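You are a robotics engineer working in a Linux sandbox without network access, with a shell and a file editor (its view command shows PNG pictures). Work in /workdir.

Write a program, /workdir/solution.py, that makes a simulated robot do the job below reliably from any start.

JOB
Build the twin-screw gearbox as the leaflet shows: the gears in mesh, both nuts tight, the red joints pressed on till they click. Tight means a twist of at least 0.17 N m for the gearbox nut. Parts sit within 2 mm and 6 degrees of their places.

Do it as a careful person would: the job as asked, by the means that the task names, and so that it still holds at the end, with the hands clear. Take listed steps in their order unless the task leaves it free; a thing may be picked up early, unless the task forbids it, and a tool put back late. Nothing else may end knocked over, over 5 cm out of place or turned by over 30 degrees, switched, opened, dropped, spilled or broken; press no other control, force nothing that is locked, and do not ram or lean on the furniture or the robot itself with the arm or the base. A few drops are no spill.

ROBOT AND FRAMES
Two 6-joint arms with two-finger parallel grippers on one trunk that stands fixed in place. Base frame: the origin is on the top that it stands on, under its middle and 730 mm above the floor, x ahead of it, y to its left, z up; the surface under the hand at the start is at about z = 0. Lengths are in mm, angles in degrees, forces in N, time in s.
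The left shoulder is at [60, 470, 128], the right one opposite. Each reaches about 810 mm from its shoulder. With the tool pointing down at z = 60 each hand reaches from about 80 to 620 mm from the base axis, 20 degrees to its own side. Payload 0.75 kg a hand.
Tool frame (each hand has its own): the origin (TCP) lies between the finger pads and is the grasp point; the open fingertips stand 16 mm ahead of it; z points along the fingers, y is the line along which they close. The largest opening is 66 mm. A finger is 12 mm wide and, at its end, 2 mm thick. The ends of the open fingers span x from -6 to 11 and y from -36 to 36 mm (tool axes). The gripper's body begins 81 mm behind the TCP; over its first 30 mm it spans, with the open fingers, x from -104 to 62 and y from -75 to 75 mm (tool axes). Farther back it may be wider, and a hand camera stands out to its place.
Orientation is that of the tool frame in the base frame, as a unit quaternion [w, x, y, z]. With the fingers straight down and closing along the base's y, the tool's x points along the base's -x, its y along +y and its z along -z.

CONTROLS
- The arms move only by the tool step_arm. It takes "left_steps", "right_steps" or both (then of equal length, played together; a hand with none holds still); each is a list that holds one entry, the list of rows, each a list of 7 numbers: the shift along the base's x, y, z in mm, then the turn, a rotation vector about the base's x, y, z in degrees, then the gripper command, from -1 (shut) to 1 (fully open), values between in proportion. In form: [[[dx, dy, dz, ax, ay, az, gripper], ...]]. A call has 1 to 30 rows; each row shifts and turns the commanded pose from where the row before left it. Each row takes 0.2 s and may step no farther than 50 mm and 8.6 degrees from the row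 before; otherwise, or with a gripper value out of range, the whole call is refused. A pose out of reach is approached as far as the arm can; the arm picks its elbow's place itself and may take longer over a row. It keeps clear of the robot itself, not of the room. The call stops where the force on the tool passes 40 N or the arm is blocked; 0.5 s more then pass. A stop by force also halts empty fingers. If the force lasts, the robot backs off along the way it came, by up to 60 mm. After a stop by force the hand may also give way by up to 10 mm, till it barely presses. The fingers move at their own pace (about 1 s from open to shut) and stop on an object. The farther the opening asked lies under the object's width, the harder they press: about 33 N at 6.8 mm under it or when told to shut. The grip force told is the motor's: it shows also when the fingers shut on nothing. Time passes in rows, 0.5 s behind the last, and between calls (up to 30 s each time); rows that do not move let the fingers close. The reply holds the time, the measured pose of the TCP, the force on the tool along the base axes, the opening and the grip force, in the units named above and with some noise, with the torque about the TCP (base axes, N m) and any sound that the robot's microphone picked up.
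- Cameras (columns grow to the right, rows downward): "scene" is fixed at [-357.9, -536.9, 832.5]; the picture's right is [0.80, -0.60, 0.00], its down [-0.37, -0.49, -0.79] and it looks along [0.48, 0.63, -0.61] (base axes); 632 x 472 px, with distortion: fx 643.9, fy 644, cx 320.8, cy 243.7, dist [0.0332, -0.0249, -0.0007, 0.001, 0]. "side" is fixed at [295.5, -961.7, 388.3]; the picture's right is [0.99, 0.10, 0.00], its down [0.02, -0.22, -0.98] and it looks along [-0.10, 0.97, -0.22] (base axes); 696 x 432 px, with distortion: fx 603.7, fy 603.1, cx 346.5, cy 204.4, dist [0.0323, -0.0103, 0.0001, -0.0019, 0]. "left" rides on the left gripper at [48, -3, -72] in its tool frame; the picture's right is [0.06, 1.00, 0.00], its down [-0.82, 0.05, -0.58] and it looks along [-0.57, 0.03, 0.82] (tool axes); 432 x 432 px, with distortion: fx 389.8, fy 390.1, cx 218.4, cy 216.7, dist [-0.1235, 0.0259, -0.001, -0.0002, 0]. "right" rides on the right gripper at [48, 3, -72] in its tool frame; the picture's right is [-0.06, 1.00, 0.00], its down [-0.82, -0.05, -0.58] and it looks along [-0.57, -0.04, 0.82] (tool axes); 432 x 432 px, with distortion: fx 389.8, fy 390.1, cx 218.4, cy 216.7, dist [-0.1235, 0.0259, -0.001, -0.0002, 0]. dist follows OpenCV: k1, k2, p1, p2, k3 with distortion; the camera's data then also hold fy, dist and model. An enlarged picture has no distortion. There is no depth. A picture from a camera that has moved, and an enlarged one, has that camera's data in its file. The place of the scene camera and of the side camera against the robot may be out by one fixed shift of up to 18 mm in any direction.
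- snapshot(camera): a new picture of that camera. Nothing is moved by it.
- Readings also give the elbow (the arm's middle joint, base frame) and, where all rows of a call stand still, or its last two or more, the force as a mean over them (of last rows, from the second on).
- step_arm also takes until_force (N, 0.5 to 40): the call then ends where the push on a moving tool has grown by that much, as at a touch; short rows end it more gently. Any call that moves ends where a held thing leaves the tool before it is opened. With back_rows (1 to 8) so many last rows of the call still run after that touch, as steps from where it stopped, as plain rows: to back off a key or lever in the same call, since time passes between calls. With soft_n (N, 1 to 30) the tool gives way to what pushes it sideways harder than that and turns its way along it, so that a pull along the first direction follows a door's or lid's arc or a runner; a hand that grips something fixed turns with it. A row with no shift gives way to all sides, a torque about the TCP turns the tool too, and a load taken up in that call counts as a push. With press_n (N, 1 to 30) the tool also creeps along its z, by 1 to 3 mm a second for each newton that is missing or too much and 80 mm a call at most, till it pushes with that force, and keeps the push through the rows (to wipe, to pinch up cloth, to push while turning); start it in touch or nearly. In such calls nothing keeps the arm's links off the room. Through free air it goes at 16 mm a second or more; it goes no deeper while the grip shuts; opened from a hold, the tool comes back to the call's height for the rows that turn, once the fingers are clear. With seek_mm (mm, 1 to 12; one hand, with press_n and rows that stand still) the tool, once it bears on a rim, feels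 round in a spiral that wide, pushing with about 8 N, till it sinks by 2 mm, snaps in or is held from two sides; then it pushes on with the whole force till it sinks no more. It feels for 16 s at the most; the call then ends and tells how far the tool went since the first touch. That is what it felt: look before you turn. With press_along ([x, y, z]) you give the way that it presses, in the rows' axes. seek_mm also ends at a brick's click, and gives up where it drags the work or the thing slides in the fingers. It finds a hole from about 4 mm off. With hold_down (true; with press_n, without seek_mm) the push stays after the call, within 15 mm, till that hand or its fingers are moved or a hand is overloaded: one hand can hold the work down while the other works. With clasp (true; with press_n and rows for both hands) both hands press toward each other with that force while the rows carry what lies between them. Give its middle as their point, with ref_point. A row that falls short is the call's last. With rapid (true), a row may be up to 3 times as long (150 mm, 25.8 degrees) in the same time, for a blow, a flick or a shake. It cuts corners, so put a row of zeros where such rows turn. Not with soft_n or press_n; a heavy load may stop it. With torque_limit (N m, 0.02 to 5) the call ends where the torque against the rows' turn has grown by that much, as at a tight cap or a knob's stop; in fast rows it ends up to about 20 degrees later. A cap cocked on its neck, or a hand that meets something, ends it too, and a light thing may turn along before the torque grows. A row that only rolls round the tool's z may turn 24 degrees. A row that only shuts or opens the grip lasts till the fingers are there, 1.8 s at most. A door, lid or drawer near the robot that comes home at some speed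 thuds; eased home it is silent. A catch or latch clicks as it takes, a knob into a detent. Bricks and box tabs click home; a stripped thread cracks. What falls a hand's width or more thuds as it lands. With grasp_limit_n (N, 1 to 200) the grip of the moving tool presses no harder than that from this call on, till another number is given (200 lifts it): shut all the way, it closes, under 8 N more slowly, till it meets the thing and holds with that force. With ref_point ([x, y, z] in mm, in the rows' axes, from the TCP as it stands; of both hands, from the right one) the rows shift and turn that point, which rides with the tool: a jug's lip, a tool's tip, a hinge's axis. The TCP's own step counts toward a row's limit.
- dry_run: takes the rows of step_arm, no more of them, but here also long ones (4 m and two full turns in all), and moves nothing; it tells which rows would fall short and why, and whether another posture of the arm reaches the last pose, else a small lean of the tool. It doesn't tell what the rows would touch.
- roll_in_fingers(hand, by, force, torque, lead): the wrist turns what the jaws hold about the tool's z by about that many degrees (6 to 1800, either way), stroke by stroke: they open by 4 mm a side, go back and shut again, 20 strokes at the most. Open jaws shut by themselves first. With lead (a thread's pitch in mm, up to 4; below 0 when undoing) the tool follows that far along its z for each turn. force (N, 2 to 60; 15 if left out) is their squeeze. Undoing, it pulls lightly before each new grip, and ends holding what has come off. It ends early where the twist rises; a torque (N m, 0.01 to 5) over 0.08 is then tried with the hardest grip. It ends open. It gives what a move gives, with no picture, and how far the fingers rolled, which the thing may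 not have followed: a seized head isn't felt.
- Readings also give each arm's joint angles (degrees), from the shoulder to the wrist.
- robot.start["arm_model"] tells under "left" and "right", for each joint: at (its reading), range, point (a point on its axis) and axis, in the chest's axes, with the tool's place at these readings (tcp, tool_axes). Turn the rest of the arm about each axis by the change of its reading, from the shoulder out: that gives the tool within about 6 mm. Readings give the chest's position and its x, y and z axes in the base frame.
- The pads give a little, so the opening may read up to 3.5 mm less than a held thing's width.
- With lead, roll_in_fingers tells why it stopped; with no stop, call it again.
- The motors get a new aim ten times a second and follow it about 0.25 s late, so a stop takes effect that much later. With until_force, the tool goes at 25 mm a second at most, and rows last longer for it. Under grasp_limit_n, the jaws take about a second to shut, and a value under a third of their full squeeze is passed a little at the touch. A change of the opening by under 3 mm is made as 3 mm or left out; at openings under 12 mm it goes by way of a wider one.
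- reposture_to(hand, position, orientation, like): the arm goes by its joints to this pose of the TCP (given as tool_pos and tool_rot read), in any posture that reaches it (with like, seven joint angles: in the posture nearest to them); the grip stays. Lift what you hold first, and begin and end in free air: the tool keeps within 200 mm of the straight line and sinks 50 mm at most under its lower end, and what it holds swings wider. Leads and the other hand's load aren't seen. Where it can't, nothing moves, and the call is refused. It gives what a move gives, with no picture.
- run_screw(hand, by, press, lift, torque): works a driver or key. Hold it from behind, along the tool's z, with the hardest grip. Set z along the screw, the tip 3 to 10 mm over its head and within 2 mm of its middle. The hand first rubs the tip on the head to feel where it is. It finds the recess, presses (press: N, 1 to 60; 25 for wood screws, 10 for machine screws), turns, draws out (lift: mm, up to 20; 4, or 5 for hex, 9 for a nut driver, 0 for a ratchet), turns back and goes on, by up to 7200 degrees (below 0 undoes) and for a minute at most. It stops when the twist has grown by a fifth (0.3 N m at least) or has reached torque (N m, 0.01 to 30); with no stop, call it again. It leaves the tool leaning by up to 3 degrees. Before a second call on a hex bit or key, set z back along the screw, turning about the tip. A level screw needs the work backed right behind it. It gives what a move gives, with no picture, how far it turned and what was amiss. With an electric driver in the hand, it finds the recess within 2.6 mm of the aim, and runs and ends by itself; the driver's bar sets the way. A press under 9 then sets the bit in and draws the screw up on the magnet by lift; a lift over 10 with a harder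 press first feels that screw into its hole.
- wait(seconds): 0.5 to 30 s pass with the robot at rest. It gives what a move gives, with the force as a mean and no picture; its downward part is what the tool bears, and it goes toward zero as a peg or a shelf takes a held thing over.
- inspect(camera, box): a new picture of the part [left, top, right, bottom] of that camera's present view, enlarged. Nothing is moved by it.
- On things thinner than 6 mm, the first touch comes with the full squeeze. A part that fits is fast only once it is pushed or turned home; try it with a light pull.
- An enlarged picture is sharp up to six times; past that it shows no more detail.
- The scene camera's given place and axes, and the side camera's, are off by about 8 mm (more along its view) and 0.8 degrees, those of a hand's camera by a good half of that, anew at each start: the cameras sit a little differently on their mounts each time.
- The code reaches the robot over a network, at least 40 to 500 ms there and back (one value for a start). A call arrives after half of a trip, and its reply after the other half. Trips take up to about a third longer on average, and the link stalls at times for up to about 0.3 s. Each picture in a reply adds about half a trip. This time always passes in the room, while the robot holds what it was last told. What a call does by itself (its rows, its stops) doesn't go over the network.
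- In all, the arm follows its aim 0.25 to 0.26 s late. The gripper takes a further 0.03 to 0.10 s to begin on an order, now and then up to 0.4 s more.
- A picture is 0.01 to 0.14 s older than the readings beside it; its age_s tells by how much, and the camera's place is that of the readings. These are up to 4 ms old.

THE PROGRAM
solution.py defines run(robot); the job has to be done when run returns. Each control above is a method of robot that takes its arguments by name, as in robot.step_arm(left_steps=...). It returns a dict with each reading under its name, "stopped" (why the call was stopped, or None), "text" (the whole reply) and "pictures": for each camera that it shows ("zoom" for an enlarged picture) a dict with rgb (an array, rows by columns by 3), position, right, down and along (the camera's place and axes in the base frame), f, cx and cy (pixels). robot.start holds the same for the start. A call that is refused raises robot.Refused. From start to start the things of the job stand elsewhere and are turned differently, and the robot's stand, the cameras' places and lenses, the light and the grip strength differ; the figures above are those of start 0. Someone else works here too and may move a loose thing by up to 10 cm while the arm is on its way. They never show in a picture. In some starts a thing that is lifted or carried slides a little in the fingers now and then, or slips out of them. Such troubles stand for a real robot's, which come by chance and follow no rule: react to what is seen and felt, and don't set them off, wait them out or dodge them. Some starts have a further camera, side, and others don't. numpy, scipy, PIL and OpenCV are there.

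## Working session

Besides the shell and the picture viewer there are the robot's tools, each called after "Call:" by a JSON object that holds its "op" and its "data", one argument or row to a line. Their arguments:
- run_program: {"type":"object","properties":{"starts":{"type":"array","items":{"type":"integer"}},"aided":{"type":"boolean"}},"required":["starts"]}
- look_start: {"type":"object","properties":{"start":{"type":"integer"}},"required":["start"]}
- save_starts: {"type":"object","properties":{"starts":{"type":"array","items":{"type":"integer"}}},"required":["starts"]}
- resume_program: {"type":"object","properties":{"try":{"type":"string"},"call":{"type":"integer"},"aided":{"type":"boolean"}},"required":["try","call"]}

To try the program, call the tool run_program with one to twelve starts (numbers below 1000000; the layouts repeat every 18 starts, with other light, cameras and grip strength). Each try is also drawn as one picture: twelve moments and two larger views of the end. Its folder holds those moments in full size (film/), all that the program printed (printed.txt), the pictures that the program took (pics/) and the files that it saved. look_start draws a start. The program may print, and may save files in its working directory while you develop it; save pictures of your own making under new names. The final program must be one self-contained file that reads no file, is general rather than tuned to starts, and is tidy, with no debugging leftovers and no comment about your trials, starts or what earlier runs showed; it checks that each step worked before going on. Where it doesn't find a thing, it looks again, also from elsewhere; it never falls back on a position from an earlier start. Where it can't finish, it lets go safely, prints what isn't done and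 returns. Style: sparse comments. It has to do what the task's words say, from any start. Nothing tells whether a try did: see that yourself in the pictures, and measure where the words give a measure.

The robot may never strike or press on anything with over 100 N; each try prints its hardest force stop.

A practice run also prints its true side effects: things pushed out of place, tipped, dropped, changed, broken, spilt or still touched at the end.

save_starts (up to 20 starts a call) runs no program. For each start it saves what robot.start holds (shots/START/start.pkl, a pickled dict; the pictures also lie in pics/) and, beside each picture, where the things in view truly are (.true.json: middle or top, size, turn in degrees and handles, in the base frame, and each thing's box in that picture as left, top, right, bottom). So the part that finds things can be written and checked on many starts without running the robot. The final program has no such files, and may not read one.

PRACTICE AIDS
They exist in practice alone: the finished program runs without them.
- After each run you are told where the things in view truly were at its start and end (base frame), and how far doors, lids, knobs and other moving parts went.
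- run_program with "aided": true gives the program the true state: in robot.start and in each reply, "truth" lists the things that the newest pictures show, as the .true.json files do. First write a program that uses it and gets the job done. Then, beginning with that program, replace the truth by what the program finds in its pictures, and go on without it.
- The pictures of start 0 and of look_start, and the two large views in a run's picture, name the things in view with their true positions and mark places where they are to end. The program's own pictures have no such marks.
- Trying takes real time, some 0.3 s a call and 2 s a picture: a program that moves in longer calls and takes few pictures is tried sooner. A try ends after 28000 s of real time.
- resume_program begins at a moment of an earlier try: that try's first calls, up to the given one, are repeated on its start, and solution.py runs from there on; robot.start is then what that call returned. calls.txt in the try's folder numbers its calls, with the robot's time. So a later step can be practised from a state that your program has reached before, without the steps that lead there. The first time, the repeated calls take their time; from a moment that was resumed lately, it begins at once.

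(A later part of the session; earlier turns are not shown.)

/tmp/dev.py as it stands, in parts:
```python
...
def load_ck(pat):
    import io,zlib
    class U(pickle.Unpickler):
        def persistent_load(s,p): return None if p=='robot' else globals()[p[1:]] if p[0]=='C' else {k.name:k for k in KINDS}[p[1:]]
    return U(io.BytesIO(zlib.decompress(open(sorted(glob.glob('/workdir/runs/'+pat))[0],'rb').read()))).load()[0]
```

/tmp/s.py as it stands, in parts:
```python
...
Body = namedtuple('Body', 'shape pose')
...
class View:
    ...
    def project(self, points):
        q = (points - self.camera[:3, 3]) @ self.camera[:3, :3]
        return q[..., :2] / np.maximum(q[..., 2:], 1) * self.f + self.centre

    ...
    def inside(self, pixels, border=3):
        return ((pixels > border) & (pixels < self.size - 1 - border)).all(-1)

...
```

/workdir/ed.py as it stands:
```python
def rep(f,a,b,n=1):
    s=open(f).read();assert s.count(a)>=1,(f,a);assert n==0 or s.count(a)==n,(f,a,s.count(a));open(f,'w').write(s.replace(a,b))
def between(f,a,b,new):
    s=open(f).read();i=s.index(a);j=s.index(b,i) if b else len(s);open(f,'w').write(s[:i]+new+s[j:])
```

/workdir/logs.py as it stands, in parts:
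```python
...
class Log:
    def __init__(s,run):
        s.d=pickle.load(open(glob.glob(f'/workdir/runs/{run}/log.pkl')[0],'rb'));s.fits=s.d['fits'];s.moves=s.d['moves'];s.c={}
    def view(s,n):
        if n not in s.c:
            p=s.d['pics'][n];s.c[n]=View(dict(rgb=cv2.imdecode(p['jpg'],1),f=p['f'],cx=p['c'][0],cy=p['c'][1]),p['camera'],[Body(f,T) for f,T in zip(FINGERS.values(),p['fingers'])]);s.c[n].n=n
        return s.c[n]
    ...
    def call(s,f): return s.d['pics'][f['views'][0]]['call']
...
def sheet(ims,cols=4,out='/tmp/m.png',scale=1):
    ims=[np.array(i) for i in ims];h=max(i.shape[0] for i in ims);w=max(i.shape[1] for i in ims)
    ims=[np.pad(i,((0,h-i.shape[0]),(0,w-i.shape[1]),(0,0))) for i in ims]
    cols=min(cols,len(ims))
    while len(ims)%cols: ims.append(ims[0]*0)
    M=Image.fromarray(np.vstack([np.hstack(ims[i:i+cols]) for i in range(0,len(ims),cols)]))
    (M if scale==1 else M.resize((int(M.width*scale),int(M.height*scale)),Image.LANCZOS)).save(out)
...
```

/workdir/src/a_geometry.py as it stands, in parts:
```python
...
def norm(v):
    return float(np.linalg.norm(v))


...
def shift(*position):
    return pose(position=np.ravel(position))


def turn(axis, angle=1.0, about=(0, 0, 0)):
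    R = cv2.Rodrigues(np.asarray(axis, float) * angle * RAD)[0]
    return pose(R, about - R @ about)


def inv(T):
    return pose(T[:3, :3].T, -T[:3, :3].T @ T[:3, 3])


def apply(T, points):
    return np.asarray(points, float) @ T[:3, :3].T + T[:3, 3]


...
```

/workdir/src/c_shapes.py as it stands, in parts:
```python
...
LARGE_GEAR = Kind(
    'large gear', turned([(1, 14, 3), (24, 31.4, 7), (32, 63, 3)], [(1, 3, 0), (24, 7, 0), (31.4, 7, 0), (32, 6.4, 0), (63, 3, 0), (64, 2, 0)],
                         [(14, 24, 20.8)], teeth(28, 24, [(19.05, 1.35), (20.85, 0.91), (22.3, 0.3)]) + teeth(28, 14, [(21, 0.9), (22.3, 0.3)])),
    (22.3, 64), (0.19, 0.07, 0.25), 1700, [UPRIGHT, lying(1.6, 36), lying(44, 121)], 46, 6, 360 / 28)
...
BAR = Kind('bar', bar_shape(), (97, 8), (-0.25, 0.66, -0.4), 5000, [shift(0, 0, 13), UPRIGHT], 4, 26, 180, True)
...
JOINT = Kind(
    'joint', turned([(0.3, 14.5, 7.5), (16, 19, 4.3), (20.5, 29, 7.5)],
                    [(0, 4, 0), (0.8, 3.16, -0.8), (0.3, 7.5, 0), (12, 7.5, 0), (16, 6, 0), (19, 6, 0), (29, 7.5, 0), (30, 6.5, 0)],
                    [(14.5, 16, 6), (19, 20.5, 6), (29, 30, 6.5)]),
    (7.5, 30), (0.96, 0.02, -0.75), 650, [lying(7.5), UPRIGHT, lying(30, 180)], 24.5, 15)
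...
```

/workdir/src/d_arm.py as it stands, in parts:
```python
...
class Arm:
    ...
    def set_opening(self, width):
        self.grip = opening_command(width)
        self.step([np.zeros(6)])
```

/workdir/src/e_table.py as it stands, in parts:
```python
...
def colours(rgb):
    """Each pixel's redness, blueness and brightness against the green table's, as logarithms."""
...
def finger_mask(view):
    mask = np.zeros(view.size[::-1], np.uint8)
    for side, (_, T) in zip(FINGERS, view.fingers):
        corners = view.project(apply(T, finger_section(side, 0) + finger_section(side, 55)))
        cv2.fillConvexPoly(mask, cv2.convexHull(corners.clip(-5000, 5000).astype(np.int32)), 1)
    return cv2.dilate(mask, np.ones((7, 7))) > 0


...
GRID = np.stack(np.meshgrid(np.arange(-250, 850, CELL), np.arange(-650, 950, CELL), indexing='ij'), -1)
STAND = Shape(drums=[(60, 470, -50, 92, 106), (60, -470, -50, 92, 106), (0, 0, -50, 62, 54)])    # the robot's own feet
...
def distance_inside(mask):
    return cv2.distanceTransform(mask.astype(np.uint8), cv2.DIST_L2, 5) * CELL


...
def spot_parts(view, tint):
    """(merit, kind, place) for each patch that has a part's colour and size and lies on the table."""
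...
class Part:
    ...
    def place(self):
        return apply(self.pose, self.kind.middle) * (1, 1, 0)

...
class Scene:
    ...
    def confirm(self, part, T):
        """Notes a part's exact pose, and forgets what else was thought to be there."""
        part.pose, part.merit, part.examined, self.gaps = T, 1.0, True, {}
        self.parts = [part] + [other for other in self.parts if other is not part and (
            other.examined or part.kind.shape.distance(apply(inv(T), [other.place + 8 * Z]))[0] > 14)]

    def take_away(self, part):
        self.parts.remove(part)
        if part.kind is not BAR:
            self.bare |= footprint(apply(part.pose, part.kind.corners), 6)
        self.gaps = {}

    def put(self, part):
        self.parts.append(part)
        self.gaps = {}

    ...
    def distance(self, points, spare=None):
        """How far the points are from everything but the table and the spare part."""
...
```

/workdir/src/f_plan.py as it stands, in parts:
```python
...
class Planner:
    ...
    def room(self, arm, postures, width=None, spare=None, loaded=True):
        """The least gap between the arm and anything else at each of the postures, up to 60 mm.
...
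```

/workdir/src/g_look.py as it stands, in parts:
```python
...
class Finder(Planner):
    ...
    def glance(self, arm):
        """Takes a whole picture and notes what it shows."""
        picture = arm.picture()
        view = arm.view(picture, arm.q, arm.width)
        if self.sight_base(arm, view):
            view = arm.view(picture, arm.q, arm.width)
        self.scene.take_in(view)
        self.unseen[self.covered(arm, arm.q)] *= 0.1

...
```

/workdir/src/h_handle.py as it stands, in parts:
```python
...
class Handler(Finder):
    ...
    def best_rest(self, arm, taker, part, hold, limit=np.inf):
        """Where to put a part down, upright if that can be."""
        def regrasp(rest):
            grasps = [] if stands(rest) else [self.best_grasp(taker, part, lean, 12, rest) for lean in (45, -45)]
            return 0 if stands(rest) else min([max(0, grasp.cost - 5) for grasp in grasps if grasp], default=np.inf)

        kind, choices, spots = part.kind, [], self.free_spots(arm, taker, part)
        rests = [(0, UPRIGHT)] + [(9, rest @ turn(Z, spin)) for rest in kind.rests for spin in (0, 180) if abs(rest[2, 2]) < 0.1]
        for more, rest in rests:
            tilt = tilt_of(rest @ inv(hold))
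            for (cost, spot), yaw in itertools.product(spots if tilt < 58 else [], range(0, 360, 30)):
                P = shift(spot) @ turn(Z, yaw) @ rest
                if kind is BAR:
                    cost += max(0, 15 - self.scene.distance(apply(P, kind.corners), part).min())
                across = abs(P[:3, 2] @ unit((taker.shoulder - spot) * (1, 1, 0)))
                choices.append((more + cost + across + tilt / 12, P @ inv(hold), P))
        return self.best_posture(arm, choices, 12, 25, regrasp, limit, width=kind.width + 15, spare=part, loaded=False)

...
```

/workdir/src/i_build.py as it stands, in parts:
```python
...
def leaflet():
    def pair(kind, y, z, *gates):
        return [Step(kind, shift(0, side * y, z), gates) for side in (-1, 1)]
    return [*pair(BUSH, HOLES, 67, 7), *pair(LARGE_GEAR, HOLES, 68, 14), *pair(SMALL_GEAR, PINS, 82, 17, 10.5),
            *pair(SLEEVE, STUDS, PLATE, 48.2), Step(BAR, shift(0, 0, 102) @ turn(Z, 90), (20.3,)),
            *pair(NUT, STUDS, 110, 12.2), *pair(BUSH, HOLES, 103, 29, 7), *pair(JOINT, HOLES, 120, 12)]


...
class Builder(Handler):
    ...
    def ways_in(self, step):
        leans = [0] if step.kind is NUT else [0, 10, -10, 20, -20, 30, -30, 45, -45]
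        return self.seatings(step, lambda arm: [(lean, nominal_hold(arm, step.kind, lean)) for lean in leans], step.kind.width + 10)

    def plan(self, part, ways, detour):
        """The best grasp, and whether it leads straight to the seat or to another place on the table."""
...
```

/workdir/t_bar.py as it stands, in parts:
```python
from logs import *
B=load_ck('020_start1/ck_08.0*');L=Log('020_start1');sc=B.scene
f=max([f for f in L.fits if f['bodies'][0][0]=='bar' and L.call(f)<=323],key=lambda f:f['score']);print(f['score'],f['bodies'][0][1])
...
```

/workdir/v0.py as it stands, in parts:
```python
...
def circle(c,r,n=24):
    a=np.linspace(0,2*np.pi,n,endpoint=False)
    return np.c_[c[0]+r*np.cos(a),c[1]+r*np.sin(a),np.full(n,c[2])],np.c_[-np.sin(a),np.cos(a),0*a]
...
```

View /tmp/map.png

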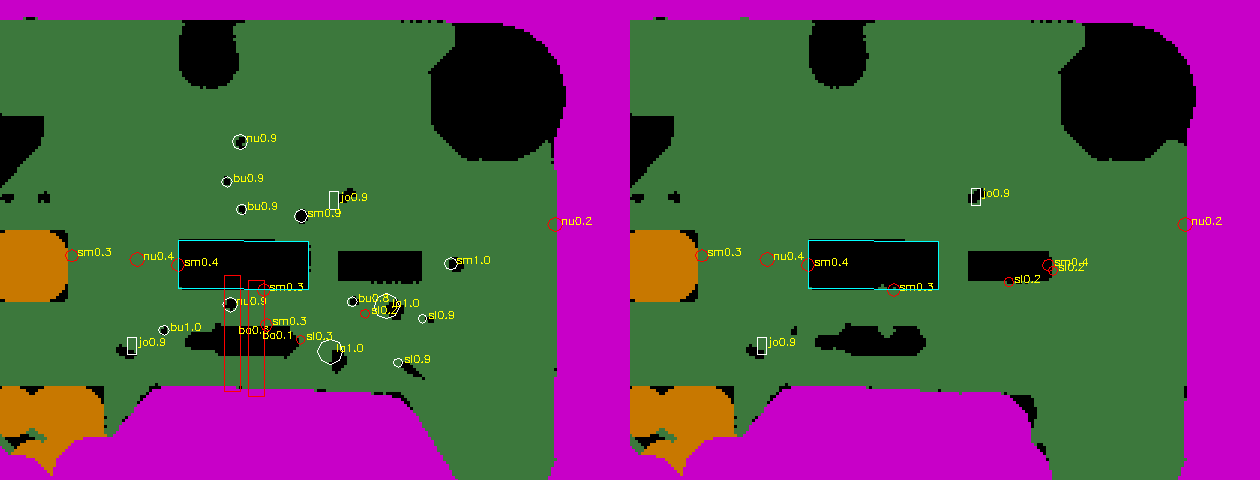

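```bash
cd /workdir && cat > /tmp/t_25.py <<'E'
import sys; sys.path.insert(0,'/workdir')
from logs import *
run='028_start25';L=Log(run);B=load_ck(run+'/ck_08.0*');P=np.array([450,-74,8.]);ims=[]
for f in L.fits:
    c=L.call(f)
    if f['who'].startswith('sight_base<glance') and (254<c<283 or 609<c<680):
        v=L.view(f['views'][0]);px=v.project(P)
        if f['score']>.55 and f['count']>80:
            M=f['bodies'][0][1]@inv(f['start'][0][1]);v.camera=inv(M)@v.camera;v.fingers=[Body(s,inv(M)@T) for s,T in v.fingers];px=v.project(P)
        if not v.inside(px,-10): continue
        t=colours(v.rgb);sp=[(round(float(m),2),k.name,p[:2].round(0).tolist()) for m,k,p in spot_parts(v,t) if norm(p-P)<60]
        print(c,px.round(0),'%.2f'%f['score'],f['count'],'finger' if finger_mask(v)[tuple(px[::-1].astype(int).clip(0,431))] else '',sp)
        im=v.rgb.copy();cv2.circle(im,tuple(int(x) for x in px),22,(255,0,255));cv2.putText(im,str(c),(3,14),0,.5,(255,255,0));ims.append(im)
sheet(ims,4,scale=.8)
fs=[f for f in L.fits if 'examine' in f['who'] and 254<L.call(f)<283];f=max(fs,key=lambda f:f['score']);print(L.call(f),f['score'],f['bodies'][0][1][:3,3])
E
python3 /tmp/t_25.py; sed -n '/^\[25[4-9]\]/p;/^\[26[0-9]\]/p' runs/028_start25/say.txt
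```

```text
260 [338. 176.] 0.61 231 finger []
623 [272. 218.] 0.66 340  []
627 [322. 403.] 0.68 197 finger []
629 [ 79. 251.] 0.78 251 finger []
638 [335. 165.] 0.81 119 finger []
647 [ 15. 367.] 0.72 31 finger []
655 [410. 243.] 0.79 252 finger []
660 [143. 223.] 0.76 404 finger []
670 [ 7. 71.] 0.78 427  []
676 [217. 266.] 0.66 373  [(0.61, 'bush', [450.0, -78.0])]
679 [218. 173.] 0.94 18  [(0.82, 'bush', [451.0, -76.0])]
261 0.7678798640344595 [464.98  33.59  11.7 ]
[254]   base 0.52 410 [-0.03 -0.33 -0.31 -0.09  0.04 -0.06]
[254]   measured 0 0.71 [-0.17 -0.6  -0.39  0.13 -0.07  0.  ]
[261] bar [464.84  33.96   0.  ] [-0.04  0.09  1.  ] left direct 4.59 1.92 lean 10.0 [ 45.5   51.88  42.05   3.73  80.69 -44.85]
[263]  pick 0.76 [ 0.12 14.55  1.92  5.86  0.19  0.64]
[267]  at [-0.65 -0.4   0.23  0.    0.06 -0.29]
```

View /tmp/m.png

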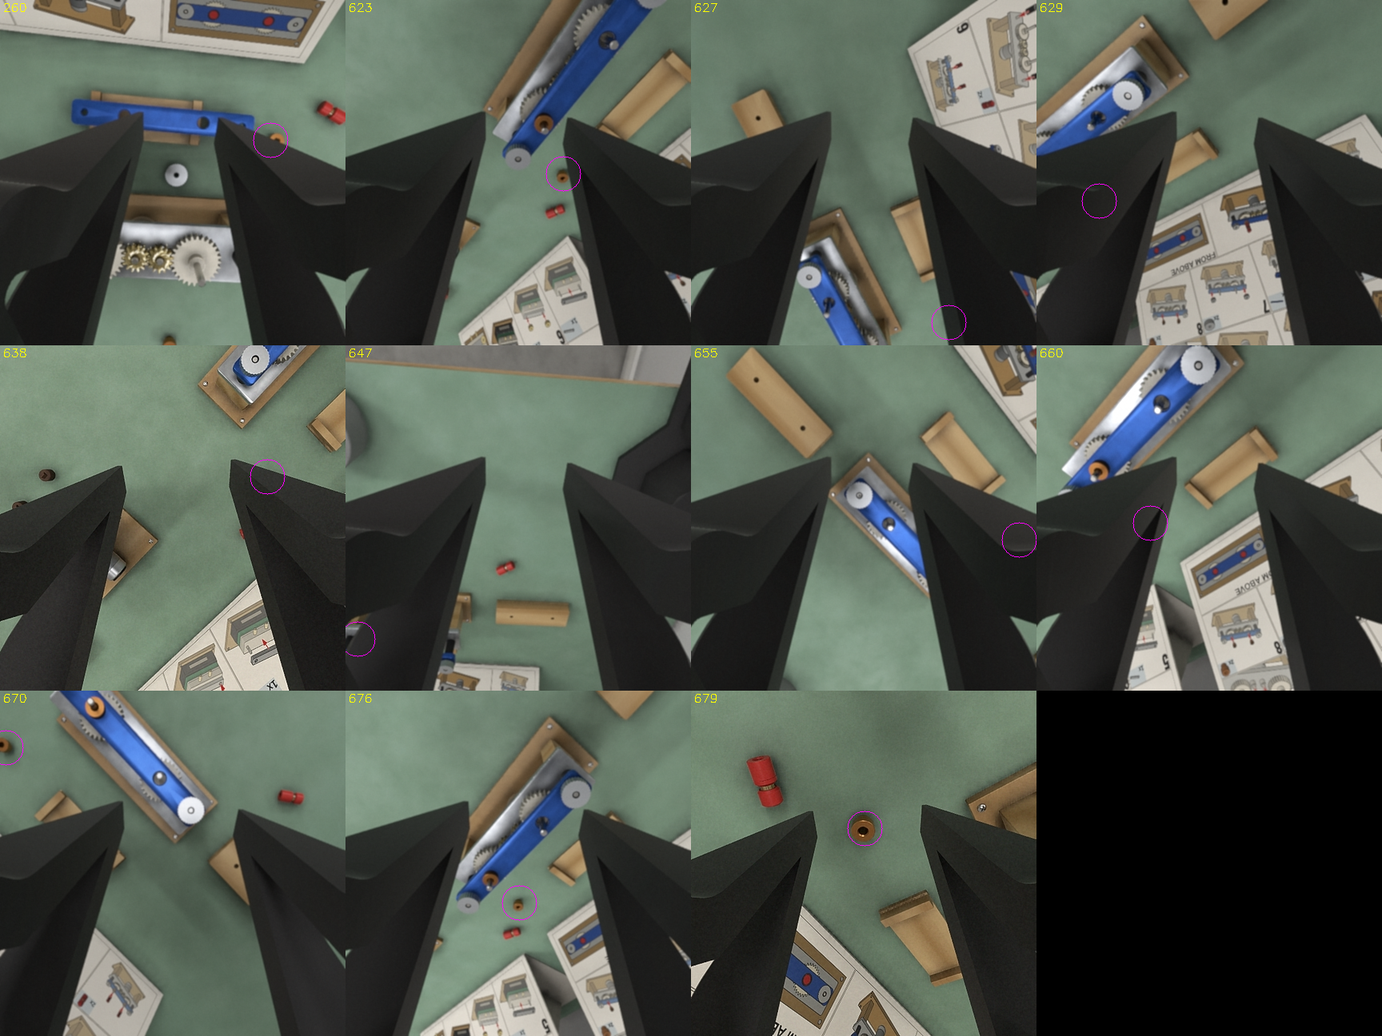

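```bash
cd /workdir && cat > /tmp/e1.py <<'E'
import sys; sys.path.insert(0,'/workdir')
from ed import *
rep('src/g_look.py','''        """Takes a whole picture and notes what it shows."""
''','''        """Takes a whole picture, past open fingers where they have room, and notes what it shows."""
        if arm.width < 60 and not arm.load and self.room(arm, [arm.q], 66)[0] > 30:
            arm.set_opening(66)
''')
E
python3 /tmp/e1.py; cat t_plan.py; cat > /tmp/t_mc.py <<'E'
import sys,time; sys.path.insert(0,'/workdir')
import dev
from logs import *
dev.say=lambda *a:None
rng=np.random.default_rng(int(sys.argv[1]));runs=sorted({d.split('/')[-2] for d in glob.glob('/workdir/runs/02[358]_*/ck_13.0*')});steps=leaflet();n=0;t0=time.time()
while time.time()-t0<float(sys.argv[2]):
    run=runs[rng.integers(len(runs))];k=int(rng.integers(15));kind=steps[k].kind
    B=load_ck(f'{run}/ck_{k:02d}.0*');S=B.scene;B.mishaps=[]
    S.walls[1]=np.maximum(S.walls[1],(GRID[distance_inside(S.bare)>25]@[[1,-0.03],[0,1]]).max(0)+(-10,17))
    ps=[p for p in S.parts if p.kind is kind and (p.merit>.5 or kind is BAR)]
    if not ps: continue
    part=ps[rng.integers(len(ps))];old=part.place;S.take_away(part)
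    for _ in range(60):
        rest=kind.rests[1 if kind is BAR else rng.integers(3) if kind is LARGE_GEAR else 0]
        T=shift(old+apply(turn(Z,rng.uniform(0,360)),X*rng.uniform(50,100)))@turn(Z,rng.uniform(0,360) if kind is not BAR else 90+rng.uniform(-30,30))@rest
        C=apply(T,kind.corners)
        if S.distance(C*(1,1,0)+5*Z).min()>10 and STAND.distance(C).min()>10: break
    else: continue
    S.put(part);S.confirm(part,T);n+=1;t=time.time()
    try:
        ways=B.ways_in(steps[k]);g,d=B.plan(part,ways,6+6*(kind is JOINT));msg='ok' if g.cost<9 else 'costly %.1f'%g.cost
    except Failed as e: msg='FAIL'
    if msg!='ok': print(run,k,kind.name,old[:2].round(0),part.place[:2].round(0),T[:3,2].round(2),msg,'%.0fs'%(time.time()-t),flush=True)
    if msg=='FAIL': pickle.dump((run,k,old,T),open('/tmp/mc_%s_%d.pkl'%(sys.argv[1],n),'wb'))
print('n',n)
E
(python3 /tmp/t_mc.py 1 500 > /tmp/mc1.txt 2>&1 &) ; python3 /tmp/t_mc.py 2 500 > /tmp/mc2.txt 2>&1; sleep 15; cat /tmp/mc1.txt /tmp/mc2.txt
```

```text
from dev import *
import time
import dev
def say(*a): OUT.append(a)
dev.say=say
KN={'bronze bush':BUSH,'large gear':LARGE_GEAR,'small gear':SMALL_GEAR,'spacer sleeve':SLEEVE,'bearing bar':BAR,'gearbox nut':NUT,'drive joint':JOINT}
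def truth(s):
    th={}
    for f in glob.glob(f'shots/{s}/pics/*.true.json'):
        for t in json.load(open(f))['things']: th[(t['name'],tuple(t['centre']))]=t
    return list(th.values())
def world(s):
    class R: pass
    r=R();r.start=pickle.load(open(f'shots/{s}/start.pkl','rb'));B=Builder(r);th=truth(s);sc=B.scene
    sc.base=shift(*BASES[s],0);sc.bare[:]=((GRID>(-100,-600))&(GRID<(620,640))).all(2)
    if s==16: sc.walls[1,1]=700
    for t in th:
        if t['name'] in KN:
            k=KN[t['name']];p=Part(k,np.array([*t['centre'][:2],0]),1);p.pose=shift(*t['centre'][:2],0)@turn(Z,t['yaw'])@k.rests[1 if k is LARGE_GEAR and t['tilt']>20 else 0];sc.parts.append(p)
            sc.bare&=~footprint(apply(p.pose,k.corners),8)
    sc.bare&=~footprint(apply(sc.base,box_corners((-40,-108,0),(40,108,0))),10)
    return B
if __name__=='__main__':
  BASES=pickle.load(open('bases.pkl','rb'))
  for s in map(int,sys.argv[1:]):
    B=world(s);line=[];t0=time.time()
    for step in leaflet():
        OUT=[]
        try:
            st=B.ways_in(step);taker=st[0].arm;near=taker.shoulder*(1,.55,0)+200*X
            part=min([p for p in B.scene.parts if p.kind is step.kind],key=lambda p:norm(p.place-near));txt=''
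            for moves in range(4):
                g,d=B.plan(part,st,6+10*moves+6*(step.kind is JOINT));txt+='%s%+.0f(%.0f)'%(g.arm.name[0].upper(),OUT[-1][-2],OUT[-1][5])
                if d: break
                part.pose=B.best_rest(g.arm,taker,part,g.hold).tag;B.scene.gaps={};txt+='>'
        except Failed as e: txt='FAIL '+str(e)
        except ValueError: line.append('none');continue
        B.scene.take_away(part);B.scene.mounted.append((step.kind,step.seat));line.append(step.kind.name[:2]+':'+txt.replace('L+0','').replace('L-0',''))
    print(s,BASES[s],'%.0fs'%(time.time()-t0),' '.join(line),flush=True)
028_start23 2 large gear [325. 428.] [269. 422.] [-0.61 -0.6  -0.52] FAIL 1s
028_start19 13 joint [420. -40.] [367. -75.] [ 0.54 -0.84  0.  ] costly 10.8 2s
025_start14 3 large gear [484. 336.] [469. 247.] [-0.11  0.85 -0.52] FAIL 0s
023_start12 3 large gear [367. -95.] [ 287. -145.] [-0.86 -0.01 -0.52] FAIL 0s
028_start35 9 nut [ 476. -214.] [ 476. -270.] [0. 0. 1.] costly 9.4 1s
023_start1 2 large gear [394. 296.] [357. 360.] [ 0.86 -0.03 -0.52] FAIL 1s
023_start3 14 joint [237. -67.] [310. -96.] [ 0.81 -0.59  0.  ] costly 11.3 1s
028_start24 13 joint [ 448. -127.] [ 371. -177.] [ 0.96 -0.28  0.  ] costly 12.1 2s
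023_start3 2 large gear [346. 275.] [314. 210.] [-0.51 -0.69 -0.52] FAIL 1s
028_start24 3 large gear [ 99. 239.] [140. 153.] [ 0.73  0.44 -0.52] FAIL 1s
023_start8 3 large gear [-33. 258.] [ 29. 201.] [-0.83 -0.21 -0.52] FAIL 0s
023_start12 2 large gear [ 76. 155.] [134. 134.] [-0.66 -0.55 -0.52] FAIL 1s
028_start35 3 large gear [519. 385.] [520. 306.] [-0.62 -0.59 -0.52] FAIL 0s
023_start3 5 small gear [ 184. -406.] [ 142. -372.] [0. 0. 1.] FAIL 2s
023_start3 14 joint [237. -67.] [ 270. -145.] [0.33 0.94 0.  ] costly 12.1 1s
028_start18 3 large gear [ 20. 314.] [ 98. 291.] [-0.25  0.82 -0.52] FAIL 0s
028_start35 12 bush [542. -55.] [615. -80.] [0. 0. 1.] costly 10.3 3s
023_start7 2 large gear [489. 203.] [445. 237.] [-0.14  0.85 -0.52] FAIL 1s
028_start27 13 joint [ 255. -153.] [ 214. -104.] [ 0.59 -0.81  0.  ] costly 10.5 5s
023_start12 3 large gear [367. -95.] [ 392. -181.] [ 0.14 -0.84 -0.52] FAIL 1s
023_start8 2 large gear [-39. 252.] [ 19. 229.] [-0.6  -0.61 -0.52] FAIL 1s
025_start17 13 joint [335. -61.] [282. -84.] [ 0.08 -1.    0.  ] costly 11.6 3s
023_start1 13 joint [424. -25.] [338. -35.] [ 0.79 -0.62  0.  ] costly 9.1 2s
028_start18 3 large gear [ 20. 314.] [ 56. 251.] [-0.12 -0.85 -0.52] FAIL 0s
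023_start7 2 large gear [489. 203.] [420. 231.] [-0.71  0.48 -0.52] FAIL 1s
028_start27 2 large gear [231. 154.] [206.  64.] [-0.2  -0.83 -0.52] FAIL 1s
025_start7 2 large gear [410. 299.] [457. 266.] [ 0.12  0.85 -0.52] FAIL 1s
n 305
025_start17 13 joint [ 324. -106.] [ 389. -101.] [1.   0.06 0.  ] costly 14.1 2s
028_start23 3 large gear [325. 428.] [291. 376.] [ 0.28 -0.81 -0.52] FAIL 1s
023_start3 13 joint [89.  2.] [149. -33.] [-0.99 -0.14  0.  ] costly 9.8 2s
028_start23 3 large gear [325. 428.] [308. 517.] [-0.59  0.62 -0.52] FAIL 1s
023_start8 2 large gear [179. 329.] [126. 324.] [ 0.84 -0.14 -0.52] FAIL 1s
028_start25 2 large gear [488. 208.] [517. 293.] [-0.86 -0.03 -0.52] FAIL 1s
023_start3 13 joint [89.  2.] [150. -58.] [-0.91 -0.42  0.  ] costly 11.9 2s
025_start7 3 large gear [489. 202.] [442. 236.] [-0.67  0.54 -0.52] FAIL 0s
023_start1 2 large gear [394. 296.] [356. 337.] [ 0.16 -0.84 -0.52] FAIL 1s
023_start3 3 large gear [207. 402.] [235. 492.] [-0.68  0.52 -0.52] FAIL 1s
025_start14 3 large gear [484. 336.] [509. 421.] [-0.27 -0.81 -0.52] FAIL 1s
023_start11 2 large gear [409. 343.] [491. 372.] [ 0.8   0.3  -0.52] FAIL 1s
028_start19 3 large gear [345. 440.] [357. 511.] [ 0.63  0.58 -0.52] FAIL 0s
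023_start11 2 large gear [409. 343.] [498. 356.] [ 0.79  0.33 -0.52] FAIL 1s
028_start30 14 joint [441. -61.] [486. -21.] [-0.16 -0.99  0.  ] costly 9.7 1s
023_start4 13 joint [103.  -2.] [143. -48.] [0.25 0.97 0.  ] costly 12.7 2s
023_start4 3 large gear [513. 354.] [480. 410.] [-0.   -0.86 -0.52] FAIL 0s
028_start20 8 bar [389. 132.] [313. 124.] [0. 0. 1.] FAIL 3s
n 300
```

```bash
cd /workdir && cat > /tmp/e1.py <<'E'
import sys; sys.path.insert(0,'/workdir')
from ed import *
rep('src/h_handle.py',"if abs(rest[2, 2]) < 0.1]","if -0.1 < rest[2, 2] < 0.9]")
E
python3 /tmp/e1.py; sed -e 's/k=int(rng.integers(15))/k=int(rng.integers(2,4))/' -e 's/rng.integers(3) if kind is LARGE_GEAR/2 if kind is LARGE_GEAR/' -e "s/if msg!='ok': print(/print(locals().get('g') and (round(g.cost,1),d,g.posture.round(0)),/" /tmp/t_mc.py > /tmp/t_mc2.py; python3 /tmp/t_mc2.py 3 150
```

```text
(np.float64(4.1), False, array([  20.,   32.,   77.,   22.,   94., -107.])) 028_start25 2 large gear [488. 208.] [420. 238.] [ 0.46  0.72 -0.52] ok 1s
(np.float64(2.6), False, array([ 12.,  15., 104., -22.,  31.,  31.])) 023_start4 3 large gear [513. 354.] [566. 400.] [-0.85 -0.09 -0.52] ok 1s
(np.float64(3.8), False, array([ 21.,  15., 112.,   7., 100.,   6.])) 028_start23 2 large gear [325. 428.] [250. 383.] [ 0.83 -0.23 -0.52] ok 1s
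(np.float64(3.8), False, array([  65.,    3.,  122.,   29.,   73., -129.])) 028_start24 2 large gear [ 99. 239.] [ 78. 178.] [ 0.86  0.01 -0.52] ok 2s
(np.float64(15.5), False, array([  78.,   43.,   62.,   -8.,  117., -145.])) 028_start20 2 large gear [179.  26.] [159.  89.] [ 0.67 -0.54 -0.52] costly 15.5 1s
(np.float64(2.6), False, array([  5.,  32.,  76.,   9., 105.,  17.])) 028_start35 3 large gear [519. 385.] [432. 401.] [ 0.84  0.16 -0.52] ok 2s
(np.float64(3.2), False, array([ 15., -10., 137., -37.,  63., 113.])) 028_start19 2 large gear [345. 440.] [319. 523.] [-0.15 -0.84 -0.52] ok 2s
(np.float64(2.6), False, array([ 67.,   5., 120.,  36.,  48., -80.])) 028_start20 2 large gear [179.  26.] [121.  72.] [ 0.52  0.68 -0.52] ok 1s
(np.float64(2.6), False, array([ 67.,   5., 120.,  36.,  48., -80.])) 023_start4 3 large gear [513. 354.] [489. 445.] [-0.14  0.85 -0.52] FAIL 1s
(np.float64(2.6), False, array([  16.,   18.,   99.,   30.,   70., -105.])) 025_start7 3 large gear [489. 202.] [424. 250.] [ 0.28  0.81 -0.52] ok 1s
(np.float64(8.6), False, array([ 39.,  49.,  50., -38., 104., 162.])) 028_start25 2 large gear [488. 208.] [509. 264.] [ 0.54 -0.67 -0.52] ok 1s
(np.float64(4.6), False, array([  -5.,   20.,   97.,   27.,   89., -117.])) 028_start23 2 large gear [325. 428.] [408. 409.] [ 0.19  0.83 -0.52] ok 1s
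(np.float64(4.5), False, array([ 29., -13., 141., -29.,  73., 111.])) 028_start23 3 large gear [325. 428.] [271. 486.] [-0.42 -0.75 -0.52] ok 2s
(np.float64(2.6), False, array([ 23.,  19.,  98.,  31.,  66., -98.])) 028_start25 3 large gear [488. 208.] [411. 196.] [ 0.27  0.81 -0.52] ok 1s
(np.float64(2.6), False, array([ 32.,  -5., 132., -25.,  77., -39.])) 023_start1 2 large gear [345. 436.] [269. 446.] [ 0.13 -0.85 -0.52] ok 2s
(np.float64(2.6), False, array([ 88.,   3., 121., -38.,  42.,  70.])) 023_start13 2 large gear [158. 135.] [155.  66.] [-0.63  0.58 -0.52] ok 1s
(np.float64(2.6), False, array([ 24.,   5., 119.,  26.,  34., -50.])) 023_start7 3 large gear [489. 203.] [436. 245.] [-0.5   0.7  -0.52] ok 1s
(np.float64(4.7), False, array([  51.,   14.,  105.,   17.,   91., -150.])) 025_start17 2 large gear [275. 236.] [194. 203.] [ 0.81 -0.28 -0.52] ok 1s
(np.float64(2.6), False, array([ 22.,  12., 109.,  33.,  52., -83.])) 028_start25 3 large gear [488. 208.] [421. 215.] [-0.06  0.85 -0.52] ok 1s
(np.float64(3.2), False, array([  41.,    4.,  120.,   34.,   71., -116.])) 025_start17 2 large gear [275. 236.] [216. 182.] [ 0.68  0.52 -0.52] ok 2s
(np.float64(2.6), False, array([  4.,  11., 111., -11.,  89., -18.])) 028_start19 2 large gear [345. 440.] [316. 492.] [ 0.78 -0.36 -0.52] ok 2s
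(np.float64(2.6), False, array([  4.,  11., 111., -11.,  89., -18.])) 025_start14 2 large gear [141. 253.] [179. 304.] [-0.46  0.72 -0.52] FAIL 1s
(np.float64(5.2), False, array([ -4.,   8., 125.,  21.,  94.,  35.])) 023_start5 2 large gear [326. 431.] [231. 409.] [ 0.6   0.61 -0.52] ok 2s
(np.float64(3.8), False, array([ 4., 34., 82., 36., 95., 47.])) 028_start24 2 large gear [368. 372.] [443. 305.] [ 0.53  0.67 -0.52] ok 1s
(np.float64(3.8), False, array([  8.,  11., 119., -11.,  96., -11.])) 028_start21 3 large gear [205. 405.] [246. 484.] [ 0.79 -0.33 -0.52] ok 1s
(np.float64(2.6), False, array([ 21.,   2., 122.,   9.,  27., -16.])) 025_start7 2 large gear [410. 299.] [463. 302.] [-0.74  0.43 -0.52] ok 1s
(np.float64(2.6), False, array([ 46.,  44.,  56.,  -4., 112.,  -9.])) 028_start30 3 large gear [368. -94.] [ 384. -168.] [ 0.46  0.72 -0.52] ok 1s
(np.float64(4.5), False, array([  44.,    1.,  124.,   18.,   78., -144.])) 023_start4 2 large gear [254. 296.] [164. 257.] [ 0.86  0.01 -0.52] ok 2s
(np.float64(3.8), False, array([ 49., -12., 139., -34.,  67., 125.])) 028_start27 2 large gear [351. 420.] [276. 397.] [-0.43 -0.74 -0.52] ok 2s
(np.float64(2.6), False, array([ 69.,  47.,  50.,  19.,  62., -39.])) 025_start17 2 large gear [275. 236.] [235. 165.] [ 0.19 -0.84 -0.52] ok 2s
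(np.float64(2.6), False, array([ 31.,  -8., 135.,  23.,  28., -41.])) 028_start19 2 large gear [397. 300.] [354. 246.] [-0.53  0.67 -0.52] ok 2s
(np.float64(7.4), False, array([ -10.,   13.,  112.,    1.,   97., -141.])) 023_start1 2 large gear [345. 436.] [284. 492.] [ 0.45  0.73 -0.52] ok 1s
(np.float64(8.2), False, array([ 88., -15., 146., -37.,  71.,  91.])) 025_start15 2 large gear [177. 380.] [203. 314.] [-0.79  0.34 -0.52] ok 1s
(np.float64(2.6), False, array([   8.,   23.,   92.,   29.,   73., -104.])) 025_start7 3 large gear [489. 202.] [471. 295.] [ 0.2   0.83 -0.52] ok 1s
(np.float64(7.4), False, array([ 12.,  53.,  38., -26., 114., 150.])) 028_start35 3 large gear [519. 385.] [559. 455.] [ 0.7  -0.5  -0.52] ok 0s
(np.float64(11.0), False, array([ 13.,  58.,  28., -27., 117., 146.])) 028_start35 3 large gear [519. 385.] [573. 446.] [ 0.67 -0.54 -0.52] costly 11.0 0s
(np.float64(11.0), False, array([ 13.,  58.,  28., -27., 117., 146.])) 028_start33 2 large gear [177. 381.] [153. 310.] [-0.44  0.73 -0.52] FAIL 1s
(np.float64(3.8), False, array([  2.,  -0., 135.,  49.,  74.,  49.])) 025_start17 2 large gear [275. 236.] [280. 299.] [ 0.27  0.81 -0.52] ok 1s
(np.float64(5.2), False, array([  54.,    4.,  120.,   14.,   87., -160.])) 028_start23 2 large gear [122. 351.] [154. 267.] [ 0.73 -0.46 -0.52] ok 2s
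(np.float64(4.1), False, array([ 42.,  47.,  51., -12., 116., -32.])) 028_start25 2 large gear [488. 208.] [405. 211.] [ 0.15 -0.84 -0.52] ok 1s
(np.float64(2.6), False, array([  12.,   23.,   92.,   35.,   67., -100.])) 025_start14 3 large gear [484. 336.] [477. 259.] [ 0.11  0.85 -0.52] ok 1s
(np.float64(2.6), False, array([ 81.,   4., 119., -40.,  47.,  88.])) 028_start27 2 large gear [231. 154.] [224. 104.] [-0.81  0.28 -0.52] ok 1s
(np.float64(3.8), False, array([ 1., 34., 80., 38., 98., 51.])) 028_start35 2 large gear [519. 385.] [456. 320.] [ 0.49  0.7  -0.52] ok 1s
(np.float64(5.2), False, array([ 68.,  47.,  57.,  39.,  45., -72.])) 025_start17 2 large gear [275. 236.] [236. 202.] [ 0.44 -0.74 -0.52] ok 2s
(np.float64(3.8), False, array([  8.,  30.,  89.,  17., 105.,  22.])) 028_start21 2 large gear [345. 275.] [359. 357.] [ 0.82  0.25 -0.52] ok 1s
(np.float64(3.8), False, array([ 29.,  30.,  88., -46.,  83., -56.])) 023_start4 3 large gear [513. 354.] [492. 414.] [-0.1  -0.85 -0.52] ok 1s
(np.float64(2.6), False, array([  9.,   8., 114.,  34.,  48., -87.])) 023_start4 2 large gear [513. 354.] [445. 302.] [-0.24  0.82 -0.52] ok 1s
(np.float64(12.6), False, array([ 80.,  41.,  62.,   9., 110.,   2.])) 028_start20 2 large gear [179.  26.] [106.  63.] [ 0.06 -0.86 -0.52] costly 12.6 2s
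(np.float64(2.6), False, array([ 30.,   7., 116., -23.,  30.,  37.])) 025_start7 2 large gear [410. 299.] [478. 280.] [-0.84  0.16 -0.52] ok 1s
(np.float64(2.6), False, array([ 26.,   3., 121., -33.,  39.,  64.])) 028_start35 3 large gear [519. 385.] [468. 353.] [-0.84 -0.18 -0.52] ok 1s
(np.float64(3.8), False, array([ 71.,  36.,  76.,  25., 110.,  30.])) 028_start30 2 large gear [ 77. 159.] [104. 106.] [ 0.64 -0.57 -0.52] ok 1s
(np.float64(2.6), False, array([ -4.,  31.,  80.,   1., 102.,   2.])) 028_start19 2 large gear [345. 440.] [422. 486.] [ 0.85  0.11 -0.52] ok 1s
(np.float64(2.6), False, array([ 40.,   5., 120., -22.,  80., -30.])) 023_start4 2 large gear [254. 296.] [287. 383.] [ 0.2  -0.83 -0.52] ok 2s
(np.float64(3.7), False, array([  -7.,   -7.,  133.,   31.,   69., -125.])) 023_start3 3 large gear [207. 402.] [301. 387.] [ 0.17  0.84 -0.52] ok 1s
(np.float64(3.8), False, array([ 92.,   4., 130., -41.,  78., -38.])) 023_start4 2 large gear [254. 296.] [194. 265.] [-0.72 -0.47 -0.52] ok 2s
(np.float64(2.6), False, array([ 34., -18., 143.,  40.,  54., -93.])) 025_start17 2 large gear [275. 236.] [202. 239.] [ 0.23  0.83 -0.52] ok 2s
(np.float64(2.6), False, array([ 34., -18., 143.,  40.,  54., -93.])) 028_start21 3 large gear [205. 405.] [244. 490.] [-0.45  0.73 -0.52] FAIL 1s
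(np.float64(13.1), False, array([100., -20., 150., -40.,  68.,  87.])) 025_start15 2 large gear [177. 380.] [172. 295.] [-0.64  0.57 -0.52] costly 13.1 1s
(np.float64(13.1), False, array([100., -20., 150., -40.,  68.,  87.])) 023_start5 2 large gear [326. 431.] [263. 479.] [-0.71 -0.48 -0.52] FAIL 1s
(np.float64(2.6), False, array([ 27.,   6., 117.,  17.,  30., -31.])) 025_start7 3 large gear [489. 202.] [451. 238.] [-0.6   0.61 -0.52] ok 1s
(np.float64(2.6), False, array([16., 22., 94., 19., 91., 40.])) 028_start18 2 large gear [408. 352.] [375. 282.] [ 0.73  0.44 -0.52] ok 2s
(np.float64(4.1), False, array([ 24.,   9., 115., -37.,  70., -39.])) 023_start1 3 large gear [345. 436.] [403. 451.] [ 0.21 -0.83 -0.52] ok 2s
(np.float64(2.6), False, array([ 29.,   1., 124., -38.,  49.,  88.])) 028_start35 2 large gear [519. 385.] [433. 384.] [-0.73 -0.46 -0.52] ok 2s
(np.float64(2.6), False, array([ 29.,   1., 124., -38.,  49.,  88.])) 023_start13 3 large gear [374. 465.] [360. 550.] [-0.5   0.7  -0.52] FAIL 1s
(np.float64(2.6), False, array([   0.,   12.,  109.,   35.,   63., -105.])) 023_start1 2 large gear [394. 296.] [449. 347.] [-0.07  0.85 -0.52] ok 1s
(np.float64(2.6), False, array([ -5.,   0., 125.,  20.,  83.,  29.])) 028_start23 3 large gear [325. 428.] [267. 419.] [ 0.67  0.54 -0.52] ok 2s
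(np.float64(5.8), False, array([  -2.,   31.,   79.,    5.,  102., -144.])) 028_start27 3 large gear [351. 420.] [425. 450.] [ 0.65  0.56 -0.52] ok 1s
(np.float64(5.2), False, array([  2.,  15., 114.,   2., 100.,  18.])) 028_start21 3 large gear [205. 405.] [255. 449.] [ 0.81  0.29 -0.52] ok 2s
(np.float64(2.6), False, array([ 1., 25., 88., 24., 87., 47.])) 028_start19 2 large gear [397. 300.] [443. 360.] [ 0.52  0.68 -0.52] ok 2s
(np.float64(2.6), False, array([ 35.,  -1., 127., -14.,  82., -27.])) 028_start23 2 large gear [325. 428.] [263. 416.] [ 0.29 -0.81 -0.52] ok 2s
(np.float64(4.3), False, array([  22.,   22.,   94.,   21.,   88., -140.])) 028_start19 2 large gear [397. 300.] [354. 254.] [ 0.78  0.35 -0.52] ok 1s
(np.float64(2.6), False, array([ 34., -13., 140., -30.,  30.,  50.])) 023_start3 2 large gear [346. 275.] [369. 326.] [-0.85  0.1  -0.52] ok 2s
(np.float64(2.6), False, array([ 34., -13., 140., -30.,  30.,  50.])) 028_start21 2 large gear [205. 405.] [169. 358.] [-0.8   0.32 -0.52] FAIL 1s
(np.float64(2.6), False, array([ 36.,  33.,  75., -13., 101., -24.])) 028_start24 2 large gear [368. 372.] [400. 283.] [ 0.43 -0.74 -0.52] ok 2s
(np.float64(2.6), False, array([ 38.,  35.,  72., -23.,  92., -51.])) 025_start14 3 large gear [484. 336.] [463. 285.] [-0.02 -0.86 -0.52] ok 1s
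(np.float64(3.8), False, array([116.,  22.,  94.,  -3.,  93.,  -6.])) 023_start8 2 large gear [-39. 252.] [-58. 177.] [-0.49 -0.7  -0.52] ok 2s
(np.float64(2.6), False, array([ 40., -23., 148.,  35.,  39., -62.])) 028_start35 2 large gear [277. 232.] [223. 233.] [-0.16  0.84 -0.52] ok 2s
(np.float64(3.8), False, array([ -7.,   5., 128.,  15.,  92.,   9.])) 025_start15 2 large gear [177. 380.] [213. 441.] [ 0.79  0.33 -0.52] ok 2s
(np.float64(3.8), False, array([ 8., 34., 82., 37., 90., 59.])) 025_start7 2 large gear [489. 202.] [453. 266.] [ 0.46  0.72 -0.52] ok 1s
(np.float64(2.6), False, array([  1.,  10., 111.,  33.,  55., -89.])) 023_start7 2 large gear [412. 300.] [465. 353.] [-0.26  0.82 -0.52] ok 1s
(np.float64(4.1), False, array([ 24.,   4., 121.,   7.,  23.,  10.])) 025_start7 2 large gear [489. 202.] [472. 280.] [-0.85  0.07 -0.52] ok 1s
(np.float64(2.6), False, array([ 15.,  15., 104.,  36.,  47., -76.])) 025_start14 2 large gear [484. 336.] [482. 252.] [-0.29  0.81 -0.52] ok 1s
(np.float64(7.1), False, array([ -4.,  55.,  40.,  33., 112.,  15.])) 025_start14 3 large gear [484. 336.] [537. 397.] [ 0.85  0.09 -0.52] ok 1s
(np.float64(8.1), False, array([ 48., -26., 155., -47.,  67.,  84.])) 023_start1 3 large gear [345. 436.] [263. 463.] [-0.85 -0.06 -0.52] ok 1s
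(np.float64(8.1), False, array([ 48., -26., 155., -47.,  67.,  84.])) 028_start20 2 large gear [179.  26.] [147.  83.] [ 0.73  0.46 -0.52] FAIL 1s
(np.float64(3.8), False, array([ 62.,  22., 101., -48.,  71., -60.])) 023_start12 3 large gear [367. -95.] [ 413. -176.] [-0.74  0.44 -0.52] ok 1s
(np.float64(4.1), False, array([  1.,  38.,  68.,   6., 110.,  -7.])) 023_start13 3 large gear [374. 465.] [450. 435.] [ 0.84 -0.19 -0.52] ok 1s
(np.float64(2.6), False, array([ 74.,   9., 113., -36.,  51.,  88.])) 023_start12 2 large gear [367. -95.] [287. -93.] [-0.84 -0.17 -0.52] ok 1s
(np.float64(2.6), False, array([23., 37., 68., 22., 93., 58.])) 025_start7 3 large gear [489. 202.] [435. 200.] [ 0.7   0.49 -0.52] ok 1s
(np.float64(4.1), False, array([69., 39., 64., -5., 45., -4.])) 028_start30 3 large gear [368. -94.] [ 318. -131.] [-0.09  0.85 -0.52] ok 2s
(np.float64(4.1), False, array([69., 39., 64., -5., 45., -4.])) 023_start13 3 large gear [374. 465.] [421. 530.] [-0.24  0.82 -0.52] FAIL 1s
(np.float64(6.0), False, array([ 80.,   8., 116.,  12.,  24.,   7.])) 028_start20 2 large gear [179.  26.] [136.   1.] [-0.4   0.76 -0.52] ok 1s
(np.float64(15.2), False, array([  -2.,   16.,  107.,   -6.,   97., -146.])) 028_start27 3 large gear [351. 420.] [305. 489.] [ 0.63  0.58 -0.52] costly 15.2 1s
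(np.float64(5.8), False, array([  3.,   8., 120.,  -8.,  93.,  26.])) 028_start23 3 large gear [325. 428.] [251. 492.] [ 0.77  0.37 -0.52] ok 1s
(np.float64(2.6), False, array([ 83.,  -2., 128., -22.,  27.,  38.])) 028_start20 2 large gear [179.  26.] [151.  73.] [-0.37  0.78 -0.52] ok 1s
(np.float64(4.3), False, array([112.,  28.,  92.,  -4., 105.,  -4.])) 023_start8 3 large gear [-33. 258.] [-26. 193.] [-0.42 -0.75 -0.52] ok 2s
(np.float64(2.6), False, array([ 48.,  49.,  48.,  -4., 116.,  -9.])) 028_start30 3 large gear [368. -94.] [ 383. -145.] [ 0.44  0.74 -0.52] ok 1s
(np.float64(14.5), False, array([ 39.,  52.,  45., -27., 119.,   6.])) 028_start25 2 large gear [409. 294.] [447. 255.] [ 0.78 -0.35 -0.52] costly 14.5 1s
(np.float64(14.5), False, array([ 39.,  52.,  45., -27., 119.,   6.])) 028_start35 3 large gear [519. 385.] [525. 470.] [ 0.86  0.03 -0.52] FAIL 0s
(np.float64(3.8), False, array([ 88.,  12., 118.,   9.,  96.,  10.])) 028_start24 3 large gear [ 99. 239.] [ 25. 283.] [ 0.24 -0.82 -0.52] ok 1s
(np.float64(4.1), False, array([ -4.,  -8., 135.,  42.,  36., -57.])) 028_start24 2 large gear [368. 372.] [414. 407.] [-0.83  0.23 -0.52] ok 2s
(np.float64(4.1), False, array([ 63.,   1., 125., -40.,  38.,  56.])) 028_start30 2 large gear [368. -94.] [ 332. -142.] [-0.61 -0.6  -0.52] ok 1s
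(np.float64(4.1), False, array([129., -27., 152., -39.,  54.,  82.])) 023_start8 3 large gear [-33. 258.] [ 35. 242.] [-0.19  0.84 -0.52] ok 1s
(np.float64(2.6), False, array([ 32., -10., 137., -31.,  71., -53.])) 023_start1 3 large gear [345. 436.] [285. 461.] [-0.13 -0.85 -0.52] ok 2s
(np.float64(5.5), False, array([  -7.,    1.,  125.,   14.,   86., -136.])) 023_start3 3 large gear [207. 402.] [266. 431.] [ 0.43  0.74 -0.52] ok 1s
(np.float64(5.4), False, array([ 98.,  13., 110., -41.,  60., 130.])) 028_start20 2 large gear [179.  26.] [136.  65.] [-0.84 -0.16 -0.52] ok 2s
(np.float64(2.6), False, array([ 49.,   7., 117.,   9.,  84.,  21.])) 023_start4 2 large gear [254. 296.] [174. 262.] [ 0.79 -0.34 -0.52] ok 2s
(np.float64(2.6), False, array([ 89., -15., 141., -35.,  31.,  60.])) 028_start27 2 large gear [231. 154.] [131. 152.] [-0.49  0.71 -0.52] ok 2s
(np.float64(2.6), False, array([ -2., -10., 136.,  24.,  27., -43.])) 028_start27 2 large gear [351. 420.] [418. 436.] [-0.8   0.3  -0.52] ok 2s
(np.float64(11.9), False, array([148., -16., 144., -36.,  75., 105.])) 028_start18 3 large gear [ 20. 314.] [-20. 283.] [-0.41  0.75 -0.52] costly 11.9 1s
(np.float64(11.9), False, array([148., -16., 144., -36.,  75., 105.])) 028_start18 3 large gear [ 20. 314.] [-59. 360.] [-0.83 -0.23 -0.52] FAIL 1s
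(np.float64(4.0), False, array([  56.,  -11.,  137.,   30.,   75., -133.])) 028_start23 2 large gear [122. 351.] [ 78. 262.] [ 0.86  0.02 -0.52] ok 2s
(np.float64(2.6), False, array([  9., -14., 140.,  36.,  36., -69.])) 023_start1 2 large gear [394. 296.] [362. 341.] [-0.55  0.66 -0.52] ok 2s
(np.float64(7.9), False, array([ 47.,  54.,  39.,  41.,  67., -26.])) 023_start12 3 large gear [367. -95.] [424. -95.] [-0.45  0.73 -0.52] ok 1s
(np.float64(3.8), False, array([ 19.,  15., 113., -16.,  97., -18.])) 023_start1 3 large gear [345. 436.] [280. 453.] [ 0.65 -0.56 -0.52] ok 1s
n 115
```

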